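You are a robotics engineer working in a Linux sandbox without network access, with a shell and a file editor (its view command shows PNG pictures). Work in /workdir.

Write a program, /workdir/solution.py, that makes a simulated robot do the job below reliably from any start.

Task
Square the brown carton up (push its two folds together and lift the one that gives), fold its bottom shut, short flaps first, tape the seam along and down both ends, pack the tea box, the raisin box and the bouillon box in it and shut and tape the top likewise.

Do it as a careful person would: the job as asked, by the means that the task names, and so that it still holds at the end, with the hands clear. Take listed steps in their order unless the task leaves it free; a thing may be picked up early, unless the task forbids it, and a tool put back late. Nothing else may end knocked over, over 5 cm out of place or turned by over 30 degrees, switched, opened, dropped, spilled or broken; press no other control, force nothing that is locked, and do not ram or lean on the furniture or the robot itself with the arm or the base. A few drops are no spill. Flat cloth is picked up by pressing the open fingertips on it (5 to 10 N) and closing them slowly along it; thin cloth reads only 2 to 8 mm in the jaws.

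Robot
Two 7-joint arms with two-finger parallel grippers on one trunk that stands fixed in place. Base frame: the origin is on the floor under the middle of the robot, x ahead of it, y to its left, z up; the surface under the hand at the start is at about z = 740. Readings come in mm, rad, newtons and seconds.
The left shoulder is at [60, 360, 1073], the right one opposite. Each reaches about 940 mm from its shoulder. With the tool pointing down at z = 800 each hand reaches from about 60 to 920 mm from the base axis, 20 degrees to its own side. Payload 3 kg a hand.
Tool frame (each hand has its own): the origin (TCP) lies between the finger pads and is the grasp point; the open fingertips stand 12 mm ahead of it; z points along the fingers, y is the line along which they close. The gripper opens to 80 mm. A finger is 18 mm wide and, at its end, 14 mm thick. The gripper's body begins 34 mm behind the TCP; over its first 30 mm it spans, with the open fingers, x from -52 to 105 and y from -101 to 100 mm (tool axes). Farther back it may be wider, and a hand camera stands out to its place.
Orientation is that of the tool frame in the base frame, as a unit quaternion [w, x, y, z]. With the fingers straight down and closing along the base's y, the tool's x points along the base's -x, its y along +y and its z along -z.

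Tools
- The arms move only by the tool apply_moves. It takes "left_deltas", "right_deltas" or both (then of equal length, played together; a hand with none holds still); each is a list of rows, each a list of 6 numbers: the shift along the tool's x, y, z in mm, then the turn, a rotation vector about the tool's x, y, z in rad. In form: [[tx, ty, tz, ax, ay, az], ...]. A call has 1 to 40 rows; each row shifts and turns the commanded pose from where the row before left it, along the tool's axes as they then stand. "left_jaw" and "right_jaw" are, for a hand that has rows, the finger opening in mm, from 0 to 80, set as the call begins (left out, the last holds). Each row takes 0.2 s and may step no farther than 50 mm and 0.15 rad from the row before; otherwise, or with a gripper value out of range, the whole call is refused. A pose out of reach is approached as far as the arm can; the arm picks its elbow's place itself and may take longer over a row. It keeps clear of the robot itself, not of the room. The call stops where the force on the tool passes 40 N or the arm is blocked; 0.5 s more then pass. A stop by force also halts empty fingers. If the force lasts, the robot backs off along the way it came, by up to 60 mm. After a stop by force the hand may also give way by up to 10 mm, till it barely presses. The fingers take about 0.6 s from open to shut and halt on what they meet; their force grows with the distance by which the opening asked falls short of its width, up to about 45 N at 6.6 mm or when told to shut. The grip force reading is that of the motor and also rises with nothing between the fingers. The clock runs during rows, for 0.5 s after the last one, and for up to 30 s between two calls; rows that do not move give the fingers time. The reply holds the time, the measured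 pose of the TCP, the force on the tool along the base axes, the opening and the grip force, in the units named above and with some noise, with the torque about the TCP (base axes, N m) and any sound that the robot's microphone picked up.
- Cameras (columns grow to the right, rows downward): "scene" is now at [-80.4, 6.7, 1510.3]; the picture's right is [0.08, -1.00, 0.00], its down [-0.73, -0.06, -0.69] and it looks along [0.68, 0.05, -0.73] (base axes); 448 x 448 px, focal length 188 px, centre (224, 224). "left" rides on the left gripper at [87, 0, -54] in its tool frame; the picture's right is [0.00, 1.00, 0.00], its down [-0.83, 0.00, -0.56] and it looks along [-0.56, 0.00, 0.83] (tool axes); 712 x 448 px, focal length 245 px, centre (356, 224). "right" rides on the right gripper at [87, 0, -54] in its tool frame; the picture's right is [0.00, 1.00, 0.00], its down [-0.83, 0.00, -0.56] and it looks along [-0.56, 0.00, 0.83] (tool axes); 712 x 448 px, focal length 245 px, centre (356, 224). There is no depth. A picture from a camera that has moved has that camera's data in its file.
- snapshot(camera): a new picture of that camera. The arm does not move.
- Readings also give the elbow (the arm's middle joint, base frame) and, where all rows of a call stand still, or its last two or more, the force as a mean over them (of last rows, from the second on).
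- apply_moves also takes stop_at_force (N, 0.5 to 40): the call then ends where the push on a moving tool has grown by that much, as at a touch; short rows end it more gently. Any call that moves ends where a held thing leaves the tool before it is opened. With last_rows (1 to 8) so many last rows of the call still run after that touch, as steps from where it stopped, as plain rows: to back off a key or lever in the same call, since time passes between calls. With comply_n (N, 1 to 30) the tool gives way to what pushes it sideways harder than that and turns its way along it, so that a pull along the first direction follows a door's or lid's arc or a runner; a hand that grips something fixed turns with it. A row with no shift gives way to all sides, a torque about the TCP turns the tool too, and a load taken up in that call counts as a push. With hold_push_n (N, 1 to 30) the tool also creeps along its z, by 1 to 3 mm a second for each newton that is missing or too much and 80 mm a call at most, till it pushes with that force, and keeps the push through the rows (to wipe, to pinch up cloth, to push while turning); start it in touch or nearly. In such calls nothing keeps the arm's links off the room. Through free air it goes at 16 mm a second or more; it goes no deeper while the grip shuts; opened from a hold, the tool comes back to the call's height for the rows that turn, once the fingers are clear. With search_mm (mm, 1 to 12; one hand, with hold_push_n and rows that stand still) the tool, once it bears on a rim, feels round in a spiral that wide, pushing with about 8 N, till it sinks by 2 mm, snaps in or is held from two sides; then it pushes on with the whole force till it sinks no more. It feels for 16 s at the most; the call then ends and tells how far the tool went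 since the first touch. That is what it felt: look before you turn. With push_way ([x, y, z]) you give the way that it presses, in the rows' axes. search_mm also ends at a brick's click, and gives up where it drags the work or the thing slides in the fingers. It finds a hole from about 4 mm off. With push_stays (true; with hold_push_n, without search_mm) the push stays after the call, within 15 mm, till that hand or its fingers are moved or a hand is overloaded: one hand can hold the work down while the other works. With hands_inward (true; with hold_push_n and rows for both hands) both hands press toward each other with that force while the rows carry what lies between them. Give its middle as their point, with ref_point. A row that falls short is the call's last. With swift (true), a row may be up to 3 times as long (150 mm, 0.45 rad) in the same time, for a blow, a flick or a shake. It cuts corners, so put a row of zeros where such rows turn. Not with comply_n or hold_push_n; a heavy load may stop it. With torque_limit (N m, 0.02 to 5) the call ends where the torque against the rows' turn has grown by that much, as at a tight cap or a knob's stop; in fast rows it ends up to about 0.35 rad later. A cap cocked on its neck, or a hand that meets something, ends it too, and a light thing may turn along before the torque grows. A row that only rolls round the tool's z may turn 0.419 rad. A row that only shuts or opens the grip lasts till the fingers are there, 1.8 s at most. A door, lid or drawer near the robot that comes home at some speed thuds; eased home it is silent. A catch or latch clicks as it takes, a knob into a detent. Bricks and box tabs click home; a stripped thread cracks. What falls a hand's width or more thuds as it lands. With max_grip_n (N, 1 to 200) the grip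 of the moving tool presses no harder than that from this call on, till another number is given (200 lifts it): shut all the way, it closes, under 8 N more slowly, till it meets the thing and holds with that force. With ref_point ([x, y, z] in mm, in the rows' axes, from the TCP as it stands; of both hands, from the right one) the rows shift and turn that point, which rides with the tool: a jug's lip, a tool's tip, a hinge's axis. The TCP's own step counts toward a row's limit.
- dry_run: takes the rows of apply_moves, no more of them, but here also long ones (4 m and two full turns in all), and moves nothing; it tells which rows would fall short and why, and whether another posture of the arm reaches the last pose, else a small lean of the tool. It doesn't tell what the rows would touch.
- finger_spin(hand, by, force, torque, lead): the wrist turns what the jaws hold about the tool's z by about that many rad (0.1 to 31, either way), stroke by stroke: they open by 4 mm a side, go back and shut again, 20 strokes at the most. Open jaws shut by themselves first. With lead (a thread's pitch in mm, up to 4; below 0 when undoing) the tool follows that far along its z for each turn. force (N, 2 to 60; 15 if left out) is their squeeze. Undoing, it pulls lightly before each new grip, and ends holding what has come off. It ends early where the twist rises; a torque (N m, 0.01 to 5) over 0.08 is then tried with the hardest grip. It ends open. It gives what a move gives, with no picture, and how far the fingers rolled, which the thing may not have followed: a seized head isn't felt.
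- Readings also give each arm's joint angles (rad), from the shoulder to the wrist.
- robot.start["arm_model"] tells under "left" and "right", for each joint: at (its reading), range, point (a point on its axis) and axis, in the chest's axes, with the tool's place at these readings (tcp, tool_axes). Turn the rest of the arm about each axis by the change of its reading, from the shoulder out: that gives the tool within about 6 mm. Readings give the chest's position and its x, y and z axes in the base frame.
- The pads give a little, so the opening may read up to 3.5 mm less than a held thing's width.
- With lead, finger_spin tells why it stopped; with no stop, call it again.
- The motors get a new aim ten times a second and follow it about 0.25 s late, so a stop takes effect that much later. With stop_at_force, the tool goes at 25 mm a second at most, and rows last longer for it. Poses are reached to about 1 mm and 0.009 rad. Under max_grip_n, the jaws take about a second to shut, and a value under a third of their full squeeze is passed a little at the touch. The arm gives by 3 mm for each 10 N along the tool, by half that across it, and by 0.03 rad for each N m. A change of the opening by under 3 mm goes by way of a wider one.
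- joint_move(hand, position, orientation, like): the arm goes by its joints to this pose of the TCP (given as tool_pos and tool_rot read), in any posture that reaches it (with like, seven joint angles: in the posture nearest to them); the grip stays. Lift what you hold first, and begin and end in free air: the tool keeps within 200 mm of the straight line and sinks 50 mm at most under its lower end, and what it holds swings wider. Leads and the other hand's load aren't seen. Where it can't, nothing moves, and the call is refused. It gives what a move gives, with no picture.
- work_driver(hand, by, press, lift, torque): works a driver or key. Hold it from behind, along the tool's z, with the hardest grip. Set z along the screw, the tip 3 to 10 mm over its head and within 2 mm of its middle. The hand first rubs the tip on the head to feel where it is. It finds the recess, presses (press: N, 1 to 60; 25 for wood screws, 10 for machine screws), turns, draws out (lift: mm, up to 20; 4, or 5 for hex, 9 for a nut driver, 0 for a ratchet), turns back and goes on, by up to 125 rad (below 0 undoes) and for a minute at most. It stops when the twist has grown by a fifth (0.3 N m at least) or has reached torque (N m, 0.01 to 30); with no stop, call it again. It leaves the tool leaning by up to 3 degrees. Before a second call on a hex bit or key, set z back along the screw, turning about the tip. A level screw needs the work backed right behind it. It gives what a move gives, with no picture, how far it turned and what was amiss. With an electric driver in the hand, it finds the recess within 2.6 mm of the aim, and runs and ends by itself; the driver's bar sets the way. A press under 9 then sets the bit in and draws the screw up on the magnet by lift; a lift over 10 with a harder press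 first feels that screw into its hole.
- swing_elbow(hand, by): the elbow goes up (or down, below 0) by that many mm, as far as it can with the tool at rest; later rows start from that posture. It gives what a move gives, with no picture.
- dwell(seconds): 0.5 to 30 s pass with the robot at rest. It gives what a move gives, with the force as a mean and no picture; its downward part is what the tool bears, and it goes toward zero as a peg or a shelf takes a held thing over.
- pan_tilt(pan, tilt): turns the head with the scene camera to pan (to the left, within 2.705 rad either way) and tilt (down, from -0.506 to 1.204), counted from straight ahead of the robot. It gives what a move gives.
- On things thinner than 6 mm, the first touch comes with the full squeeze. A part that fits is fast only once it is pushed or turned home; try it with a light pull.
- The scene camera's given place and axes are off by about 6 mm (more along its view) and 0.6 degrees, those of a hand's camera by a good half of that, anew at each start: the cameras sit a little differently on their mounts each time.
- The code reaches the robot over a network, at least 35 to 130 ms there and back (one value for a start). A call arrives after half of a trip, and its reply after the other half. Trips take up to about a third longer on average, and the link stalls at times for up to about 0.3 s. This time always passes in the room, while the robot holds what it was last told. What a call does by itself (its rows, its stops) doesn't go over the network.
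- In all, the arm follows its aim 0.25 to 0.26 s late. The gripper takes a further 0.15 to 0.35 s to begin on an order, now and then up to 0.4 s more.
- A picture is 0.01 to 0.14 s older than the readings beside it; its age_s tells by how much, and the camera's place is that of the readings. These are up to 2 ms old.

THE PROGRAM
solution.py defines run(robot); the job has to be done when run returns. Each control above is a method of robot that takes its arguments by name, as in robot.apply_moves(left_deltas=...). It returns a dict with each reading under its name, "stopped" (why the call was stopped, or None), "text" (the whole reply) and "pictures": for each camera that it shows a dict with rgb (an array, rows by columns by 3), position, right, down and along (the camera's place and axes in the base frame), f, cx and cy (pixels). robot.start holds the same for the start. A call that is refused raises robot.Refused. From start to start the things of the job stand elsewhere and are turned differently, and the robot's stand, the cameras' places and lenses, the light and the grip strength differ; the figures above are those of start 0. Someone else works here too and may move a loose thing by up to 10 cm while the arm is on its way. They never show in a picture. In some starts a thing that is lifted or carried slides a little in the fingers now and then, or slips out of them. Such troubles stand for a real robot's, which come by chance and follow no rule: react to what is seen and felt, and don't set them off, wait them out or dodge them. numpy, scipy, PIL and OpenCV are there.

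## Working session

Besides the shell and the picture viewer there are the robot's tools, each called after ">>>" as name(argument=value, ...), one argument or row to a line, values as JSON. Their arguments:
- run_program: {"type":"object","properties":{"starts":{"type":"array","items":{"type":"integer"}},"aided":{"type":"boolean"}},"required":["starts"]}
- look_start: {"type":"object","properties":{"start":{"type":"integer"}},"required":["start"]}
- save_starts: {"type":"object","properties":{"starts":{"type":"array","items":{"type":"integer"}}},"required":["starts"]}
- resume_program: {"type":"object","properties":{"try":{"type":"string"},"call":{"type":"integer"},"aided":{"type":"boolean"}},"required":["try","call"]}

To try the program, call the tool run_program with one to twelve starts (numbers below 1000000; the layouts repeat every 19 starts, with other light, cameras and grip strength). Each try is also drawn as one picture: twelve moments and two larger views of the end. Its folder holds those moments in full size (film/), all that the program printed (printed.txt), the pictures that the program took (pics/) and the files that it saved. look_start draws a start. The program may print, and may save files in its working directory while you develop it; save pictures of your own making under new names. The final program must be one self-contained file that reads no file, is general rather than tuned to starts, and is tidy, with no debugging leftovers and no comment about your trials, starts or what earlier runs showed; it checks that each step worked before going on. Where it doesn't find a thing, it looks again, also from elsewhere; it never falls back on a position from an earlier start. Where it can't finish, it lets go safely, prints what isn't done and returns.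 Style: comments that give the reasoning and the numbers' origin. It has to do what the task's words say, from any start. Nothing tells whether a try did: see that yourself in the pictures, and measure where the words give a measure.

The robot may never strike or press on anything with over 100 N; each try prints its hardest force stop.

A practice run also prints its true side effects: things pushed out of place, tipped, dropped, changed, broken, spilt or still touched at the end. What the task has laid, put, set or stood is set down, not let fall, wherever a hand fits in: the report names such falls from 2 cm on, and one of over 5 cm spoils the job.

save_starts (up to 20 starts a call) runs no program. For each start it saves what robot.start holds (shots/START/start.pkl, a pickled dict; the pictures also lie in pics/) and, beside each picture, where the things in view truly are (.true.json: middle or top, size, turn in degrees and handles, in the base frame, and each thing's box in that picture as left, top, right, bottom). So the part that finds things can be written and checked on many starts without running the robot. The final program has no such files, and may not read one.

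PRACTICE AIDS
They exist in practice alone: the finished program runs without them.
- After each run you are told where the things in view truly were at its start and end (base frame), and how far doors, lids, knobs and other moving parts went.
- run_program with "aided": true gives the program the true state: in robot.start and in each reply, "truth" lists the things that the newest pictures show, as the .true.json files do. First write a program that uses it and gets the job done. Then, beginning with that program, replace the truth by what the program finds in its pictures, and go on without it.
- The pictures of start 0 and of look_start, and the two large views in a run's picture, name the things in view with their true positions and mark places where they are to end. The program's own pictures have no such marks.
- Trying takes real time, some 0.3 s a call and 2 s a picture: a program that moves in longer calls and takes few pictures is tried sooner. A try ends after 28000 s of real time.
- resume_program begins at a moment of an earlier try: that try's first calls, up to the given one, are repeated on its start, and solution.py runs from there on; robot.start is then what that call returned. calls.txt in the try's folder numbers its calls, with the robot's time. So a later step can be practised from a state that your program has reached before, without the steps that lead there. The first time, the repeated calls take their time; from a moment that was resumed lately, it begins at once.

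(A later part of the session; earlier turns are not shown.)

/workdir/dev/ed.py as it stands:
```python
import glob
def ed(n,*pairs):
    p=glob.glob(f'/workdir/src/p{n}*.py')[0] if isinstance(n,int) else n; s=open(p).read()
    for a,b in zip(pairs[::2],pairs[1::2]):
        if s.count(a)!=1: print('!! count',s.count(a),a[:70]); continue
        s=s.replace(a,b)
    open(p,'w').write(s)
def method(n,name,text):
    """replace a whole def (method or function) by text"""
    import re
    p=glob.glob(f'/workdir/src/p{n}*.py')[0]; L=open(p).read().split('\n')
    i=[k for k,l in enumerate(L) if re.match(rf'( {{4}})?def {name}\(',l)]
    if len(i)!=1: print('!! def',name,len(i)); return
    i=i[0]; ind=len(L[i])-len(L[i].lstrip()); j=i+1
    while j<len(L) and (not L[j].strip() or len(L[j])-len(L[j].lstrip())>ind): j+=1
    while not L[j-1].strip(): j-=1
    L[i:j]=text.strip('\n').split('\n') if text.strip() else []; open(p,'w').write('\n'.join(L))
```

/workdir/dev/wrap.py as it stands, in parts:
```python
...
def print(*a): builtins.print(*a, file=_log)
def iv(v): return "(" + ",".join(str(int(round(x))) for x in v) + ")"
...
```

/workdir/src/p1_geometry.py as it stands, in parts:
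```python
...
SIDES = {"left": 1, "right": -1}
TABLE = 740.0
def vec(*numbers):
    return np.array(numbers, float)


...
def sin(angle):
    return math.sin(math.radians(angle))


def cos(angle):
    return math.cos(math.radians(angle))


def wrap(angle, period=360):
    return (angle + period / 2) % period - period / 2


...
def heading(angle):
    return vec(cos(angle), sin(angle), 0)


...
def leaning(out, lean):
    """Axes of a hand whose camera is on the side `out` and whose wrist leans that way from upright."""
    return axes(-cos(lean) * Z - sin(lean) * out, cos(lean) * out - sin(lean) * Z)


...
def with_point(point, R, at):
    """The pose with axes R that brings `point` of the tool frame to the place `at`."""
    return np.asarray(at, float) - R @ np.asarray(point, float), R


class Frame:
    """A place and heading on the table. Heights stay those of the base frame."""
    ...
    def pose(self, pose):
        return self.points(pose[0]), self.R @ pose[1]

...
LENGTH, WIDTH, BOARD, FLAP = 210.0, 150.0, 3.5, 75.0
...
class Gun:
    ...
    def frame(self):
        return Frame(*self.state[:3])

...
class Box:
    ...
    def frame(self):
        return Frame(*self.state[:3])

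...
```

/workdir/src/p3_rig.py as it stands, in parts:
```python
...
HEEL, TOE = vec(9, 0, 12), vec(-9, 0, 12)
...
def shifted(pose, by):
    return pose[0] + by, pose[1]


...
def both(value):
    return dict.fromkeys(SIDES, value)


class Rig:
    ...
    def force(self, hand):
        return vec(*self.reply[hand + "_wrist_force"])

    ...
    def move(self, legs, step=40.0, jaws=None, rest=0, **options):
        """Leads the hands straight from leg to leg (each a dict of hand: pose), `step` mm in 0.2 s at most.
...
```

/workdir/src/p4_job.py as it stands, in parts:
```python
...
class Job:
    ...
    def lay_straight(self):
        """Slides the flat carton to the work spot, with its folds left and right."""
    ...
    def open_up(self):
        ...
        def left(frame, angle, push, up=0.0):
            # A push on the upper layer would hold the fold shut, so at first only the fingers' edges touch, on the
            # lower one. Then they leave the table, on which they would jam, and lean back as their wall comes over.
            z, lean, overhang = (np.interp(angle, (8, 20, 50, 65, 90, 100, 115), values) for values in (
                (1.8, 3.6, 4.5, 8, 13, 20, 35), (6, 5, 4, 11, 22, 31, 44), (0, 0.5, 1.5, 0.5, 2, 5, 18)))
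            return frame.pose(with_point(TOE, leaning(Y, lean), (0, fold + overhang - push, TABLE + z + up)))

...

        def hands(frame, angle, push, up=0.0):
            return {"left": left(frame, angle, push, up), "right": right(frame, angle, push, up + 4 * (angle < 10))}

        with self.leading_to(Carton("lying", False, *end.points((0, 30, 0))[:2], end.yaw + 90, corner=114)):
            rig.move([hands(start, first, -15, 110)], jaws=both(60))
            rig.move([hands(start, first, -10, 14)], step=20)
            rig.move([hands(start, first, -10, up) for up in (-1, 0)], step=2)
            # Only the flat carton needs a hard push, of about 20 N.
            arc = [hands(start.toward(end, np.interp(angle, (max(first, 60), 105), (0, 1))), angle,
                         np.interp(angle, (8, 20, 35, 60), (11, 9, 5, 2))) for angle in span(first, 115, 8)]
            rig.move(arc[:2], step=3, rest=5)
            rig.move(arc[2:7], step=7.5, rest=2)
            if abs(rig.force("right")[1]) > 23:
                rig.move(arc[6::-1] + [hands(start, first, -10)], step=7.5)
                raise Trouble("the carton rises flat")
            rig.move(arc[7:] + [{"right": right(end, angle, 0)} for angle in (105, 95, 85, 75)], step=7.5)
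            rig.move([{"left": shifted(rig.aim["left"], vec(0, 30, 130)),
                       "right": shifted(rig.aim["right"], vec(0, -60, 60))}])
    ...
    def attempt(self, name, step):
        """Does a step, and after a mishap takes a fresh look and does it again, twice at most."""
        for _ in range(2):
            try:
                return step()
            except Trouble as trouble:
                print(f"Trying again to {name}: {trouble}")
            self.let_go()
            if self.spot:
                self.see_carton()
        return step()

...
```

```bash
cd /workdir && grep RES runs/092_start107/log.txt | sort -k3,3n -k2,2n -s
```

```text
RES 3 22 752.7 (0,2,3) (-2,17,5)(0,-19,1) 2.0
RES 3 22 752.8 (0,1,2) (-2,20,4)(2,-20,1) 2.0
RES 3 22 752.9 (2,1,1) (-1,19,4)(1,-23,1) 2.0
RES 3 22 752.9 (-1,-2,3) (-1,17,6)(1,-18,0) 2.0
RES 3 22 752.9 (-1,-1,3) (-1,17,5)(1,-20,1) 2.0
RES 3 22 752.8 (-1,0,2) (-1,18,5)(1,-20,1) 2.0
RES 6 22 753.4 (-1,0,2) (0,20,5)(1,-19,2) 9.7
RES 6 22 753.1 (0,0,2) (-1,20,5)(1,-19,1) 2.0
RES 6 22 753.2 (0,1,3) (-1,20,6)(1,-21,2) 9.7
RES 6 22 753.3 (-1,-1,2) (-1,16,4)(0,-18,1) 2.0
RES 6 22 753.0 (2,2,3) (0,19,5)(1,-20,0) 2.0
RES 6 22 753.5 (-1,0,-1) (-1,20,7)(1,-19,2) 9.0
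RES 8 22 753.5 (0,-1,-1) (0,20,6)(0,-19,2) 9.1
RES 8 22 753.3 (0,0,4) (-1,20,4)(0,-22,2) 9.6
RES 8 22 753.3 (1,0,3) (0,20,5)(0,-18,0) 2.0
RES 8 22 753.6 (0,0,3) (0,20,4)(1,-18,2) 9.7
RES 8 22 753.4 (0,2,4) (-1,18,5)(0,-18,2) 9.6
RES 8 22 753.5 (1,1,3) (-1,19,4)(0,-17,1) 9.6
RES 10 22 753.7 (0,1,2) (-1,20,5)(1,-19,0) 2.0
RES 10 22 753.7 (-3,-1,4) (-1,19,6)(2,-20,1) 2.0
RES 10 22 753.6 (1,1,4) (-1,19,6)(1,-17,2) 10.0
RES 10 22 753.4 (-1,0,6) (0,17,8)(1,-19,2) 8.8
RES 10 22 753.5 (0,-1,2) (-1,19,2)(2,-18,2) 9.4
RES 10 22 753.7 (-2,1,4) (-1,16,5)(1,-16,2) 10.1
RES 12 22 754.0 (0,0,2) (0,20,4)(1,-21,1) 2.0
RES 12 22 753.8 (0,1,2) (0,22,5)(1,-22,1) 2.0
RES 12 22 753.8 (0,0,2) (-2,20,5)(1,-21,1) 2.0
RES 12 22 754.0 (-1,0,3) (-2,20,5)(1,-19,2) 2.0
RES 12 22 753.8 (0,0,1) (-3,19,6)(1,-20,1) 2.0
RES 12 22 753.9 (-1,2,7) (-2,17,7)(0,-20,1) 2.0
RES 15 22 754.3 (-1,1,4) (-1,19,4)(2,-21,1) 2.0
RES 15 22 754.3 (-1,1,4) STOP stopped in row 7 (left hand): the force 
RES 15 22 754.1 (0,0,4) (-2,21,5)(0,-20,0) 2.0
RES 15 22 754.4 (0,0,0) (-2,19,7)(1,-22,1) 2.0
RES 15 22 754.4 (0,0,0) STOP stopped in row 7 (left hand): the force 
RES 15 22 755.1 (-1,0,6) (-1,19,6)(2,-22,0) 2.0
RES 15 22 755.7 (2,-2,5) (-2,18,7)(0,-20,0) 2.1
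RES 15 22 755.5 (-1,-1,5) (0,16,3)(0,-18,0) 2.0
RES 6 30 753.2 (0,-2,2) (-2,26,6)(0,-25,3) 9.9
RES 6 30 753.2 (-3,1,5) (-1,28,7)(3,-32,2) 2.0
RES 6 30 753.2 (-3,1,5) STOP stopped in row 8 (left hand): the force 
RES 6 30 753.0 (2,0,3) (-2,26,6)(1,-29,4) 9.6
RES 6 30 753.0 (0,1,1) (-1,24,6)(0,-28,2) 2.0
RES 6 30 753.0 (0,1,1) STOP stopped in row 7 (left hand): the force 
RES 6 30 753.1 (-2,2,5) (-1,26,6)(3,-27,2) 9.6
RES 6 30 753.1 (0,0,3) (-1,25,7)(0,-27,3) 9.0
RES 10 30 753.6 (0,2,2) (-1,28,4)(1,-26,3) 9.8
RES 10 30 753.8 (-1,0,3) (-1,28,4)(1,-28,3) 10.2
RES 10 30 753.6 (1,1,4) (-1,29,7)(1,-29,4) 10.2
RES 10 30 754.0 (0,1,4) (-1,27,5)(1,-26,3) 10.2
RES 10 30 753.9 (0,1,1) (-2,27,7)(2,-27,4) 9.9
RES 10 30 753.6 (-1,0,3) (0,27,6)(0,-27,2) 2.0
```

```bash
cd /workdir && cat > dev/x_open.py <<'EOF'

def EXTRA(self):
    self.lay_straight()
    rig, fold = self.rig, (LENGTH + WIDTH) / 2
    def left(frame, lean, push, up=0.0):
        return frame.pose(with_point(TOE, leaning(Y, lean), (0, fold - push, TABLE + 18 * sin(lean) + up)))
    def right(frame, angle, push, up=0.0):
        y, z = WIDTH * (1 - cos(angle)) + push - fold, TABLE + 9 + WIDTH * sin(angle) + up + 4
        return frame.pose(with_point(TOE - 7 * Z, leaning(-Y, -11 - angle / 4), (0, y, z)))
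    out = []
    for rep in range(8):
        for lean, up, push in VARIANTS:
            e = PX.T["brown carton"]; c, yaw = vec(*e["centre"]) + 75 * heading(e["yaw"]), e["yaw"]
            f = Frame(c[0], c[1], wrap(yaw - 90, 180))
            d = float(np.clip(c[1] + 100, -2, 2))
            H = lambda a, pl, pr, u=0: {"left": left(f, lean, pl, up + u), "right": right(f, a, pr, u)}
            try:
                rig.move([H(0, -15, -15, 40), H(0, -10, -10, 14)], jaws=both(60)); rig.move([H(0, -10, -10, -1), H(0, -10, -10)], step=2)
                z0, F0 = rig.pose("left")[0][2], rig.force("left")
                rig.move([H(0, push + d, push - d), H(7.7, push + d, push - d)], step=3, rest=5)
                F = iv(rig.force("left")) + iv(rig.force("right")); lw = PX.T["brown carton left wall"]["now"]
                print("RES", lean, up, push, z0, iv(F0), F, lw)
            except Trouble as t:
                print("RES", lean, up, push, z0, iv(F0), "STOP", str(t)[:40])
                rig.move([{h: shifted(rig.aim[h], vec(0, 15 * s, 40)) for h, s in SIDES.items()}]); continue
            try:
                rig.move([H(0, push + d, push - d), H(0, -10, -10), H(0, -10, -10, 40)], step=6)
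            except Trouble as t:
                print("BACKSTOP")
                rig.move([{h: shifted(rig.aim[h], vec(0, 15 * s, 40)) for h, s in SIDES.items()}])
VARIANTS = [(l, u, p) for l in (6, 7.5, 9) for u in (0, 0.5, 1.0) for p in (11, 14)]
EOF
python3 dev/build.py 1 090_start107 2 090_start95 2 090_start108 2 +dev/x_open.py
```

```text
090_start107 resume at call 20
090_start95 resume at call 50
090_start108 resume at call 42
```

>>> resume_program(
  try="090_start107",
  call=20,
  aided=true,
)

```text
start 107: the program ran to its end; ended at 1731 s after 585 calls; force stops 8, the hardest at 40 N; side effects: none; picture: runs/093_start107/film.png
truly, at the start (base frame, mm): brown carton middle [711.0, -83.0, 742.0], turned -82.0 degrees; tea box middle [690.0, 248.0, 760.0], turned -150.0 degrees; brown carton inside top [667.0, -89.0, 818.0], turned -82.0 degrees; raisin box middle [867.0, 195.0, 755.0], turned 22.0 degrees; bouillon box middle [687.0, 390.0, 756.0], turned -153.0 degrees; brown carton back bottom flap middle [642.0, -243.0, 751.0], turned to 0.0 degrees (shut 90.0, open 0.0); brown carton back wall middle [730.0, -232.0, 751.0], turned to 178.0 degrees (shut 90.0, open 0.0); brown carton front bottom flap middle [623.0, -95.0, 742.0], turned to 0.0 degrees (shut 90.0, open 0.0); brown carton left bottom flap middle [623.0, -64.0, 748.0], turned to 0.0 degrees (shut 90.0, open 0.0); brown carton back top flap middle [818.0, -220.0, 751.0], turned to 0.0 degrees (shut 90.0, open 0.0); brown carton left wall middle [707.0, -53.0, 748.0], turned to 2.0 degrees (shut 90.0, open 0.0); brown carton front top flap middle [799.0, -71.0, 742.0], turned to 0.0 degrees (shut 90.0, open 0.0); red tape gun middle [753.0, -503.0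, 769.0], turned 10.0 degrees; brown carton left top flap middle [791.0, -42.0, 748.0], turned to 0.0 degrees (shut 90.0, open 0.0)
truly, at the end (base frame, mm): brown carton middle [628.0, -26.0, 742.0], turned -87.0 degrees; tea box middle [690.0, 248.0, 760.0], turned -150.0 degrees; brown carton inside top [583.0, -28.0, 818.0], turned -87.0 degrees; raisin box middle [568.0, 415.0, 755.0], turned -90.0 degrees; bouillon box middle [687.0, 390.0, 756.0], turned -153.0 degrees; brown carton left wall middle [626.0, 4.0, 748.0], turned to 2.0 degrees (shut 90.0, open 0.0); brown carton right wall middle [637.0, -206.0, 744.0], turned to 2.0 degrees (shut 90.0, open 0.0); brown carton back wall middle [635.0, -176.0, 751.0], turned to 178.0 degrees (shut 90.0, open 0.0); brown carton left top flap middle [711.0, 8.0, 748.0], turned to 0.1 degrees (shut 90.0, open 0.0); brown carton right top flap middle [722.0, -201.0, 744.0], turned to 0.0 degrees (shut 90.0, open 0.0); brown carton left bottom flap middle [541.0, 0.0, 748.0], turned to 0.1 degrees (shut 90.0, open 0.0); brown carton right bottom flap middle [552.0, -210.0, 744.0], turned to 0.1 degrees (shut 90.0, open 0.0); brown carton back top flap middle [724.0, -171.0, 751.0], turned to 0.1 degrees (shut 90.0, open 0.0); brown carton back bottom flap middle [547.0, -180.0, 751.0], turned to 0.1 degrees (shut 90.0, open 0.0); brown carton front top flap middle [716.0, -21.0, 742.0], turned to 0.1 degrees (shut 90.0, open 0.0); brown carton front bottom flap middle [539.0, -31.0, 742.0], turned to 0.2 degrees (shut 90.0, open 0.0)
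truly, parts that move: brown carton back bottom flap turns from 90 (shut) to 0 (open) degrees: 0 at the start, 0 to 0.1 on the way, 0.1 at the end; brown carton back wall turns from 90 (shut) to 0 (open) degrees: 178 at the start, 169.6 to 178 on the way, 178 at the end; brown carton front bottom flap turns from 90 (shut) to 0 (open) degrees: 0 at the start, 0 to 0.2 on the way, 0.2 at the end; brown carton left bottom flap turns from 90 (shut) to 0 (open) degrees: 0 at the start, 0 to 0.1 on the way, 0.1 at the end; brown carton back top flap turns from 90 (shut) to 0 (open) degrees: 0 at the start, 0 to 0.1 on the way, 0.1 at the end; brown carton left wall turns from 90 (shut) to 0 (open) degrees: 2 at the start, 2 to 10.4 on the way, 2 at the end; brown carton front top flap turns from 90 (shut) to 0 (open) degrees: 0 at the start, 0 to 0.2 on the way, 0.1 at the end; brown carton left top flap turns from 90 (shut) to 0 (open) degrees: 0 at the start, 0 to 0.1 on the way, 0.1 at the end
ok
```

```bash
cd /workdir && cat > dev/res.py <<'EOF'
import sys,collections
R=collections.defaultdict(list)
for f in sys.argv[1:]:
  for l in open(f):
    if l.startswith('RES'):
        w=l.split(); R[tuple(w[1:4])].append(('J' if 'STOP' in l else 'o' if float(w[-1])>6 else 'F')+w[4][2:])
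for k,v in R.items(): print(k,' '.join(v))
EOF
python3 dev/res.py runs/093_start107/log.txt; grep -c BACKSTOP runs/093_start107/log.txt
```

```text
('6', '0', '11') o3.0 o3.4 o3.1 o3.1 o4.5 o3.3 F3.3 o3.2
('6', '0', '14') o3.2 o3.2 J3.1 o3.2 o3.2 o3.2 o3.1 o3.1
('6', '0.5', '11') o3.2 o3.8 o3.3 o3.5 o4.1 o3.4 o3.2 o3.3
('6', '0.5', '14') o3.4 o3.4 o3.0 o3.2 o3.3 o3.2 o4.5 o3.2
('6', '1.0', '11') o3.8 o3.3 o3.5 o3.1 o3.3 F3.3 o3.2 o3.4
('6', '1.0', '14') o3.1 o3.5 o4.7 o4.3 o3.2 o3.9 o3.9 o3.2
('7.5', '0', '11') o3.4 o3.2 o3.4 o3.4 F3.6 o4.8 F3.8 o4.3
('7.5', '0', '14') o3.4 o3.3 o3.3 o3.1 o3.3 o3.2 o3.2 o3.3
('7.5', '0.5', '11') o3.6 o4.7 o3.3 o3.4 o4.8 o3.8 o3.6 F3.3
('7.5', '0.5', '14') J3.3 o3.6 o3.5 o3.3 J3.3 o3.3 o3.4 o3.5
('7.5', '1.0', '11') F5.3 o5.2 F4.4 F4.6 F4.6 F3.9 o3.4 J3.5
('7.5', '1.0', '14') o4.7 F4.6 o3.3 o3.4 o4.4 F6.1 F4.7 o3.4
('9', '0', '11') F4.8 o3.7 o3.7 J3.5 o3.5 o3.4 o3.5 F3.6
('9', '0', '14') o3.6 o3.5 J3.5 o3.6 o4.4 o3.3 o4.2 o3.6
('9', '0.5', '11') o3.8 F4.6 F3.9 o3.7 o3.7 F3.7 F3.6 o3.5
('9', '0.5', '14') J3.7 o3.5 o3.4 F3.5 F3.7 o3.7 F3.5 o3.6
('9', '1.0', '11') F4.2 o3.5 F4.9 F3.6 F3.7 F5.4 F4.3 o3.7
('9', '1.0', '14') F4.5 o3.7 o3.5 F4.9 J3.7 F4.5 F3.7 o3.7
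0
```

```bash
cd /workdir && sed -i 's/^VARIANTS = .*/VARIANTS = [(l, u, p) for l in (5, 6) for u in (0.6, 1.1, 1.6) for p in (13,)]/; s/range(8)/range(16)/' dev/x_open.py && python3 dev/build.py 1 090_start107 2 090_start95 2 090_start108 2 +dev/x_open.py
```

```text
090_start107 resume at call 20
090_start95 resume at call 50
090_start108 resume at call 42
```

>>> resume_program(
  try="090_start95",
  call=50,
  aided=true,
)

```text
start 95: the program ran to its end; ended at 1193 s after 394 calls; force stops 3, the hardest at 40 N; side effects: none; picture: runs/094_start95/film.png
truly, at the start (base frame, mm): brown carton middle [747.0, -211.0, 742.0], turned -86.0 degrees; tea box middle [683.0, 53.0, 760.0], turned -179.0 degrees; brown carton inside top [703.0, -215.0, 818.0], turned -86.0 degrees; raisin box middle [811.0, -19.0, 755.0], turned 80.0 degrees; bouillon box middle [698.0, 194.0, 756.0], turned -52.0 degrees; brown carton back bottom flap middle [670.0, -368.0, 751.0], turned to 0.0 degrees (shut 90.0, open 0.0); brown carton right bottom flap middle [677.0, -397.0, 744.0], turned to -0.0 degrees (shut 90.0, open 0.0); brown carton front bottom flap middle [659.0, -218.0, 742.0], turned to 0.0 degrees (shut 90.0, open 0.0); brown carton left bottom flap middle [660.0, -188.0, 748.0], turned to 0.0 degrees (shut 90.0, open 0.0); brown carton back wall middle [759.0, -361.0, 751.0], turned to 178.0 degrees (shut 90.0, open 0.0); brown carton left wall middle [745.0, -181.0, 748.0], turned to 2.0 degrees (shut 90.0, open 0.0); brown carton back top flap middle [847.0, -354.0, 751.0], turned to 0.0 degrees (shut 90.0, open 0.0); red tape gun middle [754.0, -616.0, 769.0], turned 10.0 degrees
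truly, at the end (base frame, mm): brown carton middle [660.0, -25.0, 742.0], turned -92.0 degrees; tea box middle [574.0, 337.0, 760.0], turned 90.0 degrees; brown carton inside top [616.0, -24.0, 818.0], turned -92.0 degrees; raisin box middle [700.0, 343.0, 755.0], turned 90.0 degrees; bouillon box middle [638.0, 262.0, 756.0], turned -90.0 degrees; brown carton left wall middle [661.0, 5.0, 748.0], turned to 2.0 degrees (shut 90.0, open 0.0); brown carton right wall middle [654.0, -205.0, 744.0], turned to 2.0 degrees (shut 90.0, open 0.0); brown carton back wall middle [655.0, -175.0, 751.0], turned to 178.0 degrees (shut 90.0, open 0.0); brown carton left bottom flap middle [576.0, 8.0, 748.0], turned to 0.1 degrees (shut 90.0, open 0.0); brown carton left top flap middle [746.0, 2.0, 748.0], turned to 0.1 degrees (shut 90.0, open 0.0); brown carton right bottom flap middle [569.0, -202.0, 744.0], turned to 0.1 degrees (shut 90.0, open 0.0); brown carton right top flap middle [739.0, -208.0, 744.0], turned to 0.0 degrees (shut 90.0, open 0.0); brown carton back bottom flap middle [566.0, -172.0, 751.0], turned to 0.1 degrees (shut 90.0, open 0.0); brown carton back top flap middle [744.0, -178.0, 751.0], turned to 0.1 degrees (shut 90.0, open 0.0); brown carton front bottom flap middle [571.0, -22.0, 742.0], turned to 0.2 degrees (shut 90.0, open 0.0); brown carton front top flap middle [749.0, -28.0, 742.0], turned to 0.1 degrees (shut 90.0, open 0.0)
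truly, parts that move: brown carton back bottom flap turns from 90 (shut) to 0 (open) degrees: 0 at the start, 0 to 0.1 on the way, 0.1 at the end; brown carton right bottom flap turns from 90 (shut) to 0 (open) degrees: -0 at the start, -0 to 0.1 on the way, 0.1 at the end; brown carton front bottom flap turns from 90 (shut) to 0 (open) degrees: 0 at the start, 0 to 0.2 on the way, 0.2 at the end; brown carton left bottom flap turns from 90 (shut) to 0 (open) degrees: 0 at the start, 0 to 0.1 on the way, 0.1 at the end; brown carton back wall turns from 90 (shut) to 0 (open) degrees: 178 at the start, 169.5 to 178 on the way, 178 at the end; brown carton left wall turns from 90 (shut) to 0 (open) degrees: 2 at the start, 2 to 10.5 on the way, 2 at the end; brown carton back top flap turns from 90 (shut) to 0 (open) degrees: 0 at the start, 0 to 0.1 on the way, 0.1 at the end; brown carton front top flap turns from 90 (shut) to 0 (open) degrees: 0 at the start, 0 to 0.1 on the way, 0.1 at the end
ok
```

```bash
cd /workdir && python3 dev/res.py runs/094_*/log.txt; grep -c BACKSTOP runs/094_*/log.txt
```

```text
('5', '0.6', '13') o3.9 o3.5 F3.5 J2.9 J3.0 o3.0 o3.1 o3.1 o3.1 o4.0 o3.3 o4.2 o3.2 o3.2 o3.0 o3.1
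('5', '1.1', '13') F6.3 o3.2 F4.8 o4.2 o4.5 o3.1 o3.0 o3.3 o4.6 o3.9 o4.4 o3.0 F4.7 F5.0 o4.2 o4.9
('5', '1.6', '13') F4.4 F4.0 o4.6 o4.6 o4.4 o3.2 o4.2 o4.4 F3.8 o5.0 o4.3 o3.3 F4.3 F5.0 F4.3 o4.0
('6', '0.6', '13') F3.3 o3.0 o4.3 o4.4 o4.6 o3.9 o3.2 o3.3 o4.0 o3.3 o3.1 o4.3 F4.0 o3.5 o3.3 o3.6
('6', '1.1', '13') o3.2 o3.3 o4.3 o4.0 o4.4 o5.8 o4.1 o3.2 o4.5 o3.4 o3.2 o3.2 o4.7 F3.6 J3.2 o3.3
('6', '1.6', '13') o5.2 F4.6 o4.3 o3.2 F5.1 o4.2 o4.2 o4.5 F3.8 o4.5 F4.5 o4.2 F4.9 o4.7 o4.9 F4.2
0
```

```bash
cd /workdir && python3 - <<'EOF'
import sys; sys.path.insert(0,'dev')
from ed import *
ed(4,"(1.8, 3.6, 4.5, 8, 13, 20, 35)","(2.6, 3.6, 4.5, 8, 13, 20, 35)",
"""lower one. Then they leave the table, on which they would jam, and lean back as their wall comes over.""",
"""lower one. They stay just off the table, on which they would jam, and lean back as their wall comes over.""",
"(11, 9, 5, 2)","(13, 9, 5, 2)",
"of about 20 N.","of 20 to 25 N.",
'''does it again, twice at most."""
        for _ in range(2):''','''does it again, three times at most."""
        for _ in range(3):''')
EOF
awk 'length>120' src/*.py; python3 dev/build.py final; cat src/p1_geometry.py
```

```text
"""Set up a flat carton, tape its bottom, pack three boxes in it, and shut and tape its top.

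Lengths are in mm, angles in degrees, forces in N, places in the robot's base frame.
A pose is a pair (position, 3 x 3 axes).

The carton weighs under 1 N and a crease takes about 0.3 N m to bend, so one hand alone would only
shove it about. Every fold is therefore made by both hands against each other, or by one while the
other holds, and the carton is turned between steps so that the flaps in work lie left and right.
"""
import contextlib
import copy
import itertools
import math

import cv2
import numpy as np
from scipy.spatial.transform import Rotation

# ---------------------------------------------------------------- geometry

X, Y, Z = np.eye(3)
SIDES = {"left": 1, "right": -1}
TABLE = 740.0


def vec(*numbers):
    return np.array(numbers, float)


def norm(v):
    return float(np.linalg.norm(v))


def sin(angle):
    return math.sin(math.radians(angle))


def cos(angle):
    return math.cos(math.radians(angle))


def wrap(angle, period=360):
    return (angle + period / 2) % period - period / 2


def span(start, end, step):
    """Even steps from start to end, both included, none longer than step."""
    return np.linspace(start, end, max(1, math.ceil(abs(end - start) / step)) + 1)


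def heading(angle):
    return vec(cos(angle), sin(angle), 0)


def turn(axis, angle):
    return cv2.Rodrigues(np.asarray(axis, float) * math.radians(angle))[0]


def axes(fingers, camera_side):
    return np.column_stack([camera_side, np.cross(fingers, camera_side), fingers])


def leaning(out, lean):
    """Axes of a hand whose camera is on the side `out` and whose wrist leans that way from upright."""
    return axes(-cos(lean) * Z - sin(lean) * out, cos(lean) * out - sin(lean) * Z)


DOWN = leaning(-X, 0)


def with_point(point, R, at):
    """The pose with axes R that brings `point` of the tool frame to the place `at`."""
    return np.asarray(at, float) - R @ np.asarray(point, float), R


class Frame:
    """A place and heading on the table. Heights stay those of the base frame."""

    def __init__(self, x, y, yaw=0.0):
        self.origin, self.yaw, self.R = vec(x, y, 0), yaw, turn(Z, yaw)

    def points(self, P):
        return self.origin + np.asarray(P, float) @ self.R.T

    def local(self, P):
        return (np.asarray(P, float) - self.origin) @ self.R

    def pose(self, pose):
        return self.points(pose[0]), self.R @ pose[1]

    def toward(self, other, part):
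        x, y, _ = self.origin + part * (other.origin - self.origin)
        return Frame(x, y, self.yaw + part * (other.yaw - self.yaw))


# ---------------------------------------------------------------- the things, as sets of convex parts

# The sizes below are measured on the things themselves. For being found in pictures, each thing has:
#   state, doubt   the numbers that place and shape it, and how unsure each is before a look
#   colours        those of its parts
#   blot           height and size of the first colour's patch, and how far from that the thing's middle may be
#   sectors        the ranges of headings from each of which a search keeps its best guess
#   guises()       other ways in which it may be found: fallen on another side, half open, with flaps sprung up

CUBE = np.array(list(itertools.product((0, 1), repeat=3)), float)

# The carton is 210 x 150 mm inside, of 3.5 mm board. Heights count from the middle of its walls.
LENGTH, WIDTH, BOARD, FLAP = 210.0, 150.0, 3.5, 75.0
END, SIDE = (LENGTH + BOARD) / 2, (WIDTH + BOARD) / 2   # from the middle to a short, a long flap's crease
SHORT_CREASE, LONG_CREASE = 47.0, 51.0                  # the long flaps fold over the short ones
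SEALED = LONG_CREASE + BOARD / 2                        # to the outside of a shut end
OPEN = LONG_CREASE + FLAP                               # to the edge of an open one

BOXES = {"tea": (105.0, 56.0, 40.0), "raisin": (85.0, 54.0, 30.0), "bouillon": (75.0, 45.0, 32.0)}

# The tape gun lies on its side. Its frame has x from the handle toward the roller, and z up.
GUN_HEIGHT = 29.0                       # of that frame over the table
# The gun is held on its handle, as near the reel as the fingers fit. Even there its weight turns it
# between the pads till the handle's end lies against the hand, at 19 degrees; so it is taken that way.
GUN_GRIP, GUN_HOLD = vec(-41, -16.7, 0), leaning(-X, 19)
GUN_ROLLER = vec(142, -50.5, 0)
ROLLER_RADIUS = 12.0


def block(low, high):
    return np.asarray(low, float) + CUBE * np.subtract(high, low)


def drum(x, y, radius, *heights):
    return np.array([vec(x, y, z) + radius * heading(angle) for z in heights for angle in range(0, 360, 15)])


GUN_HANDLE = np.vstack([block(vec(-152.5, -27.7, -17) + bevel, vec(-22, -5.7, 15) - bevel)
                        for bevel in 3.5 - 3.5 * np.eye(3)])
GUN_HUB, GUN_REEL = drum(37, 9.8, 37.4, 24), drum(37, 9.8, 53.5, -25, 23)
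# The nose is the roller with the tape's run to it from the reel.
GUN_NOSE = np.vstack([drum(*GUN_ROLLER[:2], ROLLER_RADIUS, -25, 23), drum(85, 35, 0.5, -25, 23)])
GUN_PLATE = vec((149, -49, -28), (64, 20, -28), (-42, 20, -28), (-42, -34, -28), (139, -56, -28))


class Gun:
    """State: x, y, yaw, and how far its nose is tipped up. After a fall it may also be rolled about its handle."""
    name = "tape gun"
    blot, sectors = (785, 120, 110), [range(low, low + 60, 6) for low in range(-180, 180, 60)]
    RESTS = [(0, 0), (-90, 24), (-90, -27), (90, 7), (180, 0)]      # roll and tip with which it comes to rest

    def __init__(self, place=(0, 0, 0), roll=0, tip=0):
        self.roll = roll
        # The tape has the carton's colour, so it is matched only where the red hub is hidden.
        self.colours = ["red", "card", "card", "steel"] if roll else ["red"]
        self.shapes = [GUN_HANDLE, GUN_REEL, GUN_NOSE, GUN_PLATE] if roll else [GUN_HANDLE, GUN_HUB]
        # Upside down the fingers have to stay behind the side plate; on edge they grip it too.
        offset, self.width = {0: ((0, 0, 0), 22.0), 90: ((6, 0, -7), 44.0), 180: ((-18, 0, 0), 22.0)}[abs(roll)]
        self.grip = GUN_GRIP + offset
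        self.state, self.doubt = vec(*place, tip), vec(30, 30, 15, 10 if roll else 0.01)

    def frame(self):
        return Frame(*self.state[:3])

    def guises(self):
        return [vars(Gun(self.state[:3], *rest)) for rest in self.RESTS]

    def points(self, P, state):
        R = turn(Y, -state[3]) @ turn(X, self.roll)
        height = max(GUN_HEIGHT, -min(np.vstack([GUN_REEL, GUN_NOSE]) @ R[2]))
        return Frame(*state[:3]).points(P @ R.T + (TABLE + height) * Z)

    def parts(self, state):
        return [self.points(shape, state) for shape in self.shapes]

    def grasp(self):
        return self.points(self.grip, self.state), self.frame().R @ turn(Y, -self.state[3]) @ GUN_HOLD


class Box:
    """State: x, y, yaw. The size is given as it lies: length, width, height."""
    sectors = [range(-90, 90, 6)]
    ON_FLAP = TABLE + 107   # a spread flap sags till it is nearly level, so a box that falls on it may stay there

    def __init__(self, name, size):
        self.name, self.colours, self.size, self.base = name + " box", [name], vec(*size), TABLE
        self.state, self.doubt = np.zeros(3), vec(30, 30, 20)
        self.home = None    # the hand's pose when it was taken for packing

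    def frame(self):
        return Frame(*self.state[:3])

    @property
    def blot(self):
        return self.base + 20, 60, 30

    def guises(self):
        return [{"size": self.size[order], "base": base} for order in ([0, 2, 1], [0, 1, 2])
                for base in ([TABLE, self.ON_FLAP] if self.home else [TABLE])]

    def parts(self, state):
        return [Frame(*state).points((CUBE - (0.5, 0.5, 0)) * self.size + self.base * Z)]


class Carton:
    """State: x, y, yaw, the angle between its walls, and how far the four flaps in work are folded in.

    Its own axes are a (along the seam), b (across) and c (out of the end in work). Standing or
    lying, yaw is the heading of a; on end, that of c. The flaps are those at +a, -a, +b and -b.
    """
    name, colours = "carton", ["card"]
    blot, sectors = (747, 260, 70), [range(-90, 90, 6)]
    ATTITUDES = {"standing": np.eye(3), "lying": np.column_stack([X, Z, -Y]), "on end": np.column_stack([-Z, Y, X])}

    def __init__(self, attitude, sealed, x, y, yaw, corner=90.0, flaps=(0, 0, 0, 0)):
        self.attitude, self.sealed = attitude, sealed     # sealed: the end that is not in work is shut
        self.state = vec(x, y, yaw, corner, *flaps)
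        self.doubt = vec(30, 30, 15, 5, 10, 10, 10, 10)

    def frame(self, quarter=0):
        """The carton's place; with quarter = 90, turned so that the seam runs along the frame's y."""
        x, y, yaw = self.state[:3]
        return Frame(x, y, yaw - quarter)

    @property
    def middle(self):
        """Height of the walls' middle when it stands."""
        return TABLE + (SEALED if self.sealed else OPEN)

    @property
    def rim(self):
        return self.middle + LONG_CREASE

    @property
    def flaps(self):
        return self.state[4:]

    def guises(self):
        if self.attitude == "lying":
            return [{"state": vec(*self.state[:3], corner, 0, 0, 0, 0), "doubt": vec(30, 30, 15, 10, 1, 1, 1, 1)}
                    for corner in (163, 138, 114)]
        return [{"state": vec(*self.state[:4], *np.minimum(self.flaps, (60, 60, 42, 42)))}]

    def parts(self, state):
        a, b = X * LENGTH / 2, heading(state[3]) * WIDTH / 2
        panels = []
        for (middle, along, crease), fold in zip(
                ((a, b, SHORT_CREASE), (-a, -b, SHORT_CREASE), (b, -a, LONG_CREASE), (-b, a, LONG_CREASE)), state[4:]):
            out = vec(along[1], -along[0], 0) / norm(along)
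            centre = middle + out * BOARD / 2
            panels.append((centre - crease * Z, 2 * along, BOARD * out, 2 * crease * Z))
            # The slots between the flaps take about 2.5 mm off each of their sides.
            slotted = 2 * along * (1 - 2.5 / norm(along))
            for up, angle in ((Z, fold), (-Z, 90.0 * self.sealed)):
                panels.append((centre + crease * up, slotted, BOARD * (cos(angle) * out + sin(angle) * up),
                               FLAP * (cos(angle) * up - sin(angle) * out)))
        panels = np.array(panels)
        corners = (panels[:, :1] + (CUBE - (0.5, 0.5, 0)) @ panels[:, 1:]) @ self.ATTITUDES[self.attitude].T
        height = {"standing": self.middle, "lying": TABLE + BOARD + b[1], "on end": TABLE + BOARD + LENGTH / 2}
        return list(Frame(*state[:3]).points(corners + height[self.attitude] * Z))
```

```bash
cd /workdir && cat src/p2_vision.py; python3 -m pyflakes solution.py 2>&1 | head
```

```text
# ---------------------------------------------------------------- seeing

# Colours are judged by log(R/G) and log(B/G), which shade does not change. The table is the
# reference for a camera's cast; white lies at WHITE from it. Glare only moves a colour toward
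# white, so each material keeps its direction from there: (hue from, hue to, least saturation).
WHITE = vec(0.07, 0.16)
HUES = {"table": (227, 266, 0.07), "card": (288, 334, 0.12), "red": (336, 375, 0.33),
        "tea": (185, 225, 0.11), "raisin": (25, 85, 0.07), "bouillon": (267, 289, 0.2), "steel": (0, 0, 0),
        # In the carton the light is browner, and the floor differs from the bouillon box only in saturation.
        "tea inside": (185, 245, 0.11), "raisin inside": (25, 85, 0.07), "bouillon inside": (267, 295, 0.68)}


class View:
    """One picture, with its camera's geometry and its pixels sorted by material."""

    def __init__(self, picture, cast, mount):
        self.mount, self.floor = mount, False
        self.eye = vec(*picture["position"])
        self.axes = np.column_stack([picture["right"], picture["down"], picture["along"]])
        self.focal, self.centre = picture["f"], vec(picture["cx"], picture["cy"]) - 0.5
        self.rgb = cv2.GaussianBlur(np.asarray(picture["rgb"], np.float32), (0, 0), 0.8)
        self.shape = self.rgb.shape[:2]
        logs = np.log(self.rgb + 4)
        chroma = logs[..., [0, 2]] - logs[..., [1]]
        self.cast = self.table_colour(chroma, cast)
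        self.tint = (chroma - self.cast - WHITE).astype(np.float32)
        self.saturation = np.hypot(self.tint[..., 0], self.tint[..., 1])
        self.hue = np.degrees(np.arctan2(self.tint[..., 1], self.tint[..., 0]))

    def table_colour(self, chroma, guess):
        """The commonest colour near the guess, among unclipped pixels where the table should be."""
        x, y = self.ground(TABLE)
        bright = self.rgb.max(axis=2)
        sample = chroma[(x > 590) & (x < 950) & (y > -750) & (y < 330) & (bright > 40) & (bright < 240)][::7]
        if guess is None:
            # Whatever the cast, the table is the greenest of the large surfaces.
            guess = np.median(sample[sample[:, 0] < np.percentile(sample[:, 0], 35)], axis=0)
        for radius in (0.17, 0.1, 0.06, 0.04, 0.04):
            near = sample[np.linalg.norm(sample - guess, axis=1) < radius]
            if len(near) > 150:
                guess = np.median(near, axis=0)
        return guess

    def camera(self):
        """Place and axes of the camera, corrected by how it sits on its mount."""
        return self.eye + self.axes @ self.mount[:3], self.axes @ cv2.Rodrigues(np.radians(self.mount[3:]))[0]

    def project(self, points):
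        eye, R = self.camera()
        seen = (points - eye) @ R
        return self.centre + self.focal * seen[..., :2] / np.maximum(seen[..., 2:], 1.0)

    def ground(self, height):
        """x and y at which each pixel's ray comes down to that height."""
        eye, R = self.camera()
        rows, columns = np.indices(self.shape, dtype=np.float32)
        u, v = (columns - self.centre[0]) / self.focal, (rows - self.centre[1]) / self.focal
        ray = [R[i, 0] * u + R[i, 1] * v + R[i, 2] for i in range(3)]
        reach = (height - eye[2]) / np.minimum(ray[2], -1e-3)
        return eye[0] + reach * ray[0], eye[1] + reach * ray[1]

    def mask(self, colour):
        low, high, saturation = HUES[colour]
        return ((self.hue - low) % 360 < high - low) & (self.saturation > saturation)

    def evidence(self, *colours):
        """1 on these colours, 0 on others, and in between on what is grey: print, glare or the robot."""
        image = np.where(self.saturation < 0.07, 0.3, 0)
        for colour in colours:
            image = np.where(self.mask(colour), np.where(self.floor & (colour == "card"), np.nan, 1), image)
        return image.astype(np.float32)

    def leave_out_floor(self, table):
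        """The floor is as brown as the carton, so brown seen past the table's edge tells nothing."""
        x, y = self.ground(TABLE)
        self.floor = (x < table.front + 3) | (y > table.left - 3)

    def read(self, image, pixels, outside=0.0):
        flat = np.asarray(pixels, np.float32).reshape(-1, pixels.shape[-2], 2)
        values = cv2.remap(image, flat, None, cv2.INTER_LINEAR, borderValue=(outside,) * 3)
        return values.reshape(pixels.shape[:-1] + image.shape[2:])

    def holds(self, pixels, border=3):
        return np.all((pixels > border) & (pixels < vec(*self.shape[::-1]) - border - 1), axis=-1)


def outline(view, thing, spacing=5.0):
    """Points on a thing's outline in a view: their two corners, the share of the second, the normal, the pixel."""
    parts = thing.parts(thing.state)
    pixels = view.project(np.vstack(parts))
    hulls, first = [], 0
    for part in parts:
        hull = cv2.convexHull(pixels[first:first + len(part)].astype(np.float32), returnPoints=False)
        hulls.append(first + hull[:, 0])
        first += len(part)
    start, end = np.concatenate(hulls), np.concatenate([np.roll(hull, -1) for hull in hulls])
    edges = pixels[end] - pixels[start]
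    lengths = np.maximum(np.linalg.norm(edges, axis=1), 1e-6)
    normals = edges[:, ::-1] * (1, -1) / lengths[:, None]
    counts = np.minimum(np.round(lengths / spacing), 60).astype(int)
    # Steel has no colour of its own, so it only hides what is behind it.
    counts *= np.repeat(np.resize(thing.colours, len(parts)) != "steel", [len(hull) for hull in hulls])
    edge = np.repeat(np.arange(len(counts)), counts)
    share = np.concatenate([(np.arange(n) + 0.5) / max(n, 1) for n in counts])[:, None]
    corners = np.vstack(parts)
    at = view.project(corners[start[edge]] * (1 - share) + corners[end[edge]] * share)
    keep = view.holds(at)
    bounds = np.cumsum([0] + [len(hull) for hull in hulls[:-1]])
    for beyond in (1.0, 4.0):
        depth = (at + beyond * normals[edge]) @ normals.T - np.sum(pixels[start] * normals, axis=1)
        keep &= np.maximum.reduceat(depth, bounds, axis=1).min(axis=1) > 0 if len(at) else keep
    return start[edge][keep], end[edge][keep], share[keep], normals[edge][keep], at[keep]


def find_edges(view, evidence, at, normals, reach):
    """How far along each normal the colour ends, in pixels, and whether it clearly does."""
    steps = np.arange(-reach - 4, reach + 4.5, 1.0)
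    profile = view.read(evidence, at[:, None] + steps[:, None] * normals[:, None], np.nan)
    drop = np.nan_to_num(sum(profile[:, 4 - k:len(steps) - 4 - k] - profile[:, 4 + k:len(steps) - 4 + k]
                             for k in range(1, 5)) / 4)
    best = np.argmax(drop * (1 - 0.3 * (steps[4:-4] / reach) ** 2), axis=1)
    found = drop[np.arange(len(at)), best] > 0.4
    # Colour bleeds a little across an edge; the edge itself is where the picture changes fastest.
    fine = steps[4:-4][best][:, None] + np.arange(-2.25, 2.3, 0.5)
    change = np.sum(np.diff(view.read(view.rgb, at[:, None] + fine[..., None] * normals[:, None]), axis=1) ** 2, axis=2)
    weight = change ** 2 + 1e-6
    return np.sum(weight * (fine[:, 1:] - 0.25), axis=1) / weight.sum(axis=1), found


def fit(things, views, reaches=(14, 10, 6, 4, 3, 3), mounts=()):
    """Moves the things, and the given camera mounts, till the outlines lie on the pictures' edges.

    Returns the share of outline points that then lie on an edge.
    """
    unknowns = [thing.state for thing in things] + list(mounts)
    # A hand's camera sits about 3.5 mm and 0.35 degrees off its stated place.
    doubt = np.concatenate([thing.doubt for thing in things] + [vec(3, 3, 3, 0.3, 0.3, 0.3)] * len(mounts))
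    prior = np.concatenate(unknowns)
    slots = [(array, i) for array in unknowns for i in range(len(array))]
    evidence = {(thing, view): view.evidence(*thing.colours) for thing in things for view in views}
    matches = []

    def misses():
        corners = {thing: np.vstack(thing.parts(thing.state)) for thing in things}
        return np.concatenate([
            np.sum((view.project(corners[thing][a] * (1 - share) + corners[thing][b] * share) - edge) * normals, axis=1)
            for thing, view, a, b, share, normals, edge in matches])

    for reach in reaches:
        matches, total = [], 0
        for thing, view in evidence:
            a, b, share, normals, at = outline(view, thing)
            if len(at):
                offset, ok = find_edges(view, evidence[thing, view], at, normals, reach)
                edge = at + offset[:, None] * normals
                matches.append((thing, view, a[ok], b[ok], share[ok], normals[ok], edge[ok]))
                total += np.sum(np.isfinite(view.read(evidence[thing, view], at + 4 * normals)))
        if sum(len(match[2]) for match in matches) < 8:
            return 0.0
        miss, slopes = misses(), []
        for array, i in slots:
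            array[i] += 0.01
            slopes.append((misses() - miss) / 0.01)
            array[i] -= 0.01
        slopes, step = np.array(slopes).T, np.zeros(len(slots))
        for tolerance in (reach, reach / 2, reach / 3, reach / 3):
            # Neighbouring points err alike, so each counts as a measurement good to about 2 pixels.
            weighted = slopes.T * (0.25 / (1 + ((miss + slopes @ step) / tolerance) ** 2) ** 2)
            step = np.linalg.solve(weighted @ slopes + np.diag(doubt ** -2.0),
                                   (prior - np.concatenate(unknowns)) / doubt ** 2 - weighted @ miss)
        for (array, i), change in zip(slots, step):
            array[i] += change
    return float(np.sum(np.abs(misses()) < 2.0) / max(total, len(miss)))


def search(thing, views, radius):
    """Places and headings, around the thing's present ones, at which most of it has its colours: the best first."""
    chance = np.random.default_rng(0)
    parts = thing.parts(thing.state)
    body = thing.frame().local([chance.dirichlet(np.full(len(part), 1.2 / len(part)), 180 // len(parts)) @ part
                                for part in parts])
    main = np.resize(thing.colours, len(parts)) == thing.colours[0]
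    # Parts of other colours than the first may shine or hide each other, but they never look like the table.
    layers = [(view, np.vstack(body[which]), cv2.GaussianBlur(np.nan_to_num(image, nan=0.5), (0, 0), 3))
              for view in views
              for which, image in ((main, view.evidence(thing.colours[0])), (~main, 1 - view.evidence("table")))
              if which.any()]
    steps = np.linspace(-radius, radius, 21)
    shifts = np.array([(x, y, 0) for x in steps for y in steps]) + thing.frame().origin
    found = []
    for yaws in thing.state[2] + np.array(thing.sectors):
        scores = np.array([sum(view.read(image, view.project(shifts[:, None] + points @ R.T), 0.3).mean(axis=1)
                               for view, points, image in layers) for R in (turn(Z, yaw) for yaw in yaws)])
        k, i = np.unravel_index(np.argmax(scores), scores.shape)
        found.append((-scores[k, i], shifts[i, 0], shifts[i, 1], yaws[k]))
    return [place for _, *place in sorted(found)]


def patch(views, colour, height, size, table):
    """Where on the table the views show most of a colour within a square of that size."""
    cell = 5.0
    x, y = np.meshgrid(np.arange(table.front, table.front + 480, cell), np.arange(table.left - 1320, table.left, cell))
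    grid = np.dstack([x, y, np.full(x.shape, height)])
    votes, looks = np.zeros(x.shape, np.float32), np.zeros(x.shape, np.float32)
    for view in views:
        pixels = view.project(grid)
        votes += view.read(view.mask(colour) * np.minimum(view.saturation / 0.3, 1), pixels)
        looks += view.holds(pixels)
    cells = int(size / cell) | 1
    density = cv2.GaussianBlur(votes / np.maximum(looks, 1), (0, 0), cells / 3, borderType=cv2.BORDER_CONSTANT)
    best = np.unravel_index(np.argmax(density), density.shape)
    return x[best], y[best]


def match(thing, views, radius, table):
    """Fits the thing after a search within that radius of its place, or all over the table for None."""
    if radius is None:
        height, size, radius = thing.blot
        thing.state[:2] = patch(views, thing.colours[0], height, size, table)
    fits, rest = [], thing.state[3:]
    for place in search(thing, views, radius) if radius else [thing.state[:3]]:
        thing.state = vec(*place, *rest)
        quality = fit([thing], views)
        # A small piece at a picture's border would fit in many ways.
        shown = min(max(view.holds(view.project(part)).mean() for view in views)
                    for part in thing.parts(thing.state)[:2])
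        fits.append((quality * min(1, shown / 0.3), thing.state))
    quality, thing.state = max(fits, key=lambda one: one[0])
    return quality


def darkness(views, frame, x):
    """How much darker than the card beside it the flat carton's flaps are along a line at that x."""
    rows = [end * y for end in (-1, 1) for y in range(60, 121, 5)]
    grid = frame.points([[(x + across, y, TABLE + 2 * BOARD) for across in range(-12, 13)] for y in rows])
    lines = [view.read(view.rgb, view.project(grid)).mean(axis=2) + 1
             for view in views if view.holds(view.project(grid)).all()]
    return sum(1 - np.median(line.min(axis=1) / np.median(line, axis=1)) for line in lines)


class Table:
    """The table's front edge (x) and left edge (y), found where its colour ends."""

    def __init__(self, views):
        x, y = np.meshgrid(np.arange(420, 760, 2.0), np.arange(-400, 700, 2.0), indexing="ij")
        grid = np.dstack([x, y, np.full(x.shape, TABLE)])
        votes = sum(view.read(view.mask("table").astype(np.float32), view.project(grid)) for view in views)
        green = votes / np.maximum(sum(view.holds(view.project(grid)) for view in views), 1)
        rows = green[:, y[0] < 300].mean(axis=1)
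        self.front = float(x[np.argmax(rows[8:] - rows[:-8]) + 4, 0])
        columns = green[(x[:, 0] > self.front + 10) & (x[:, 0] < self.front + 70)].mean(axis=0)
        self.left = float(y[0, np.argmax(np.cumsum((columns - 0.5) * (y[0] > 150)))])
python3.13: No module named pyflakes
```

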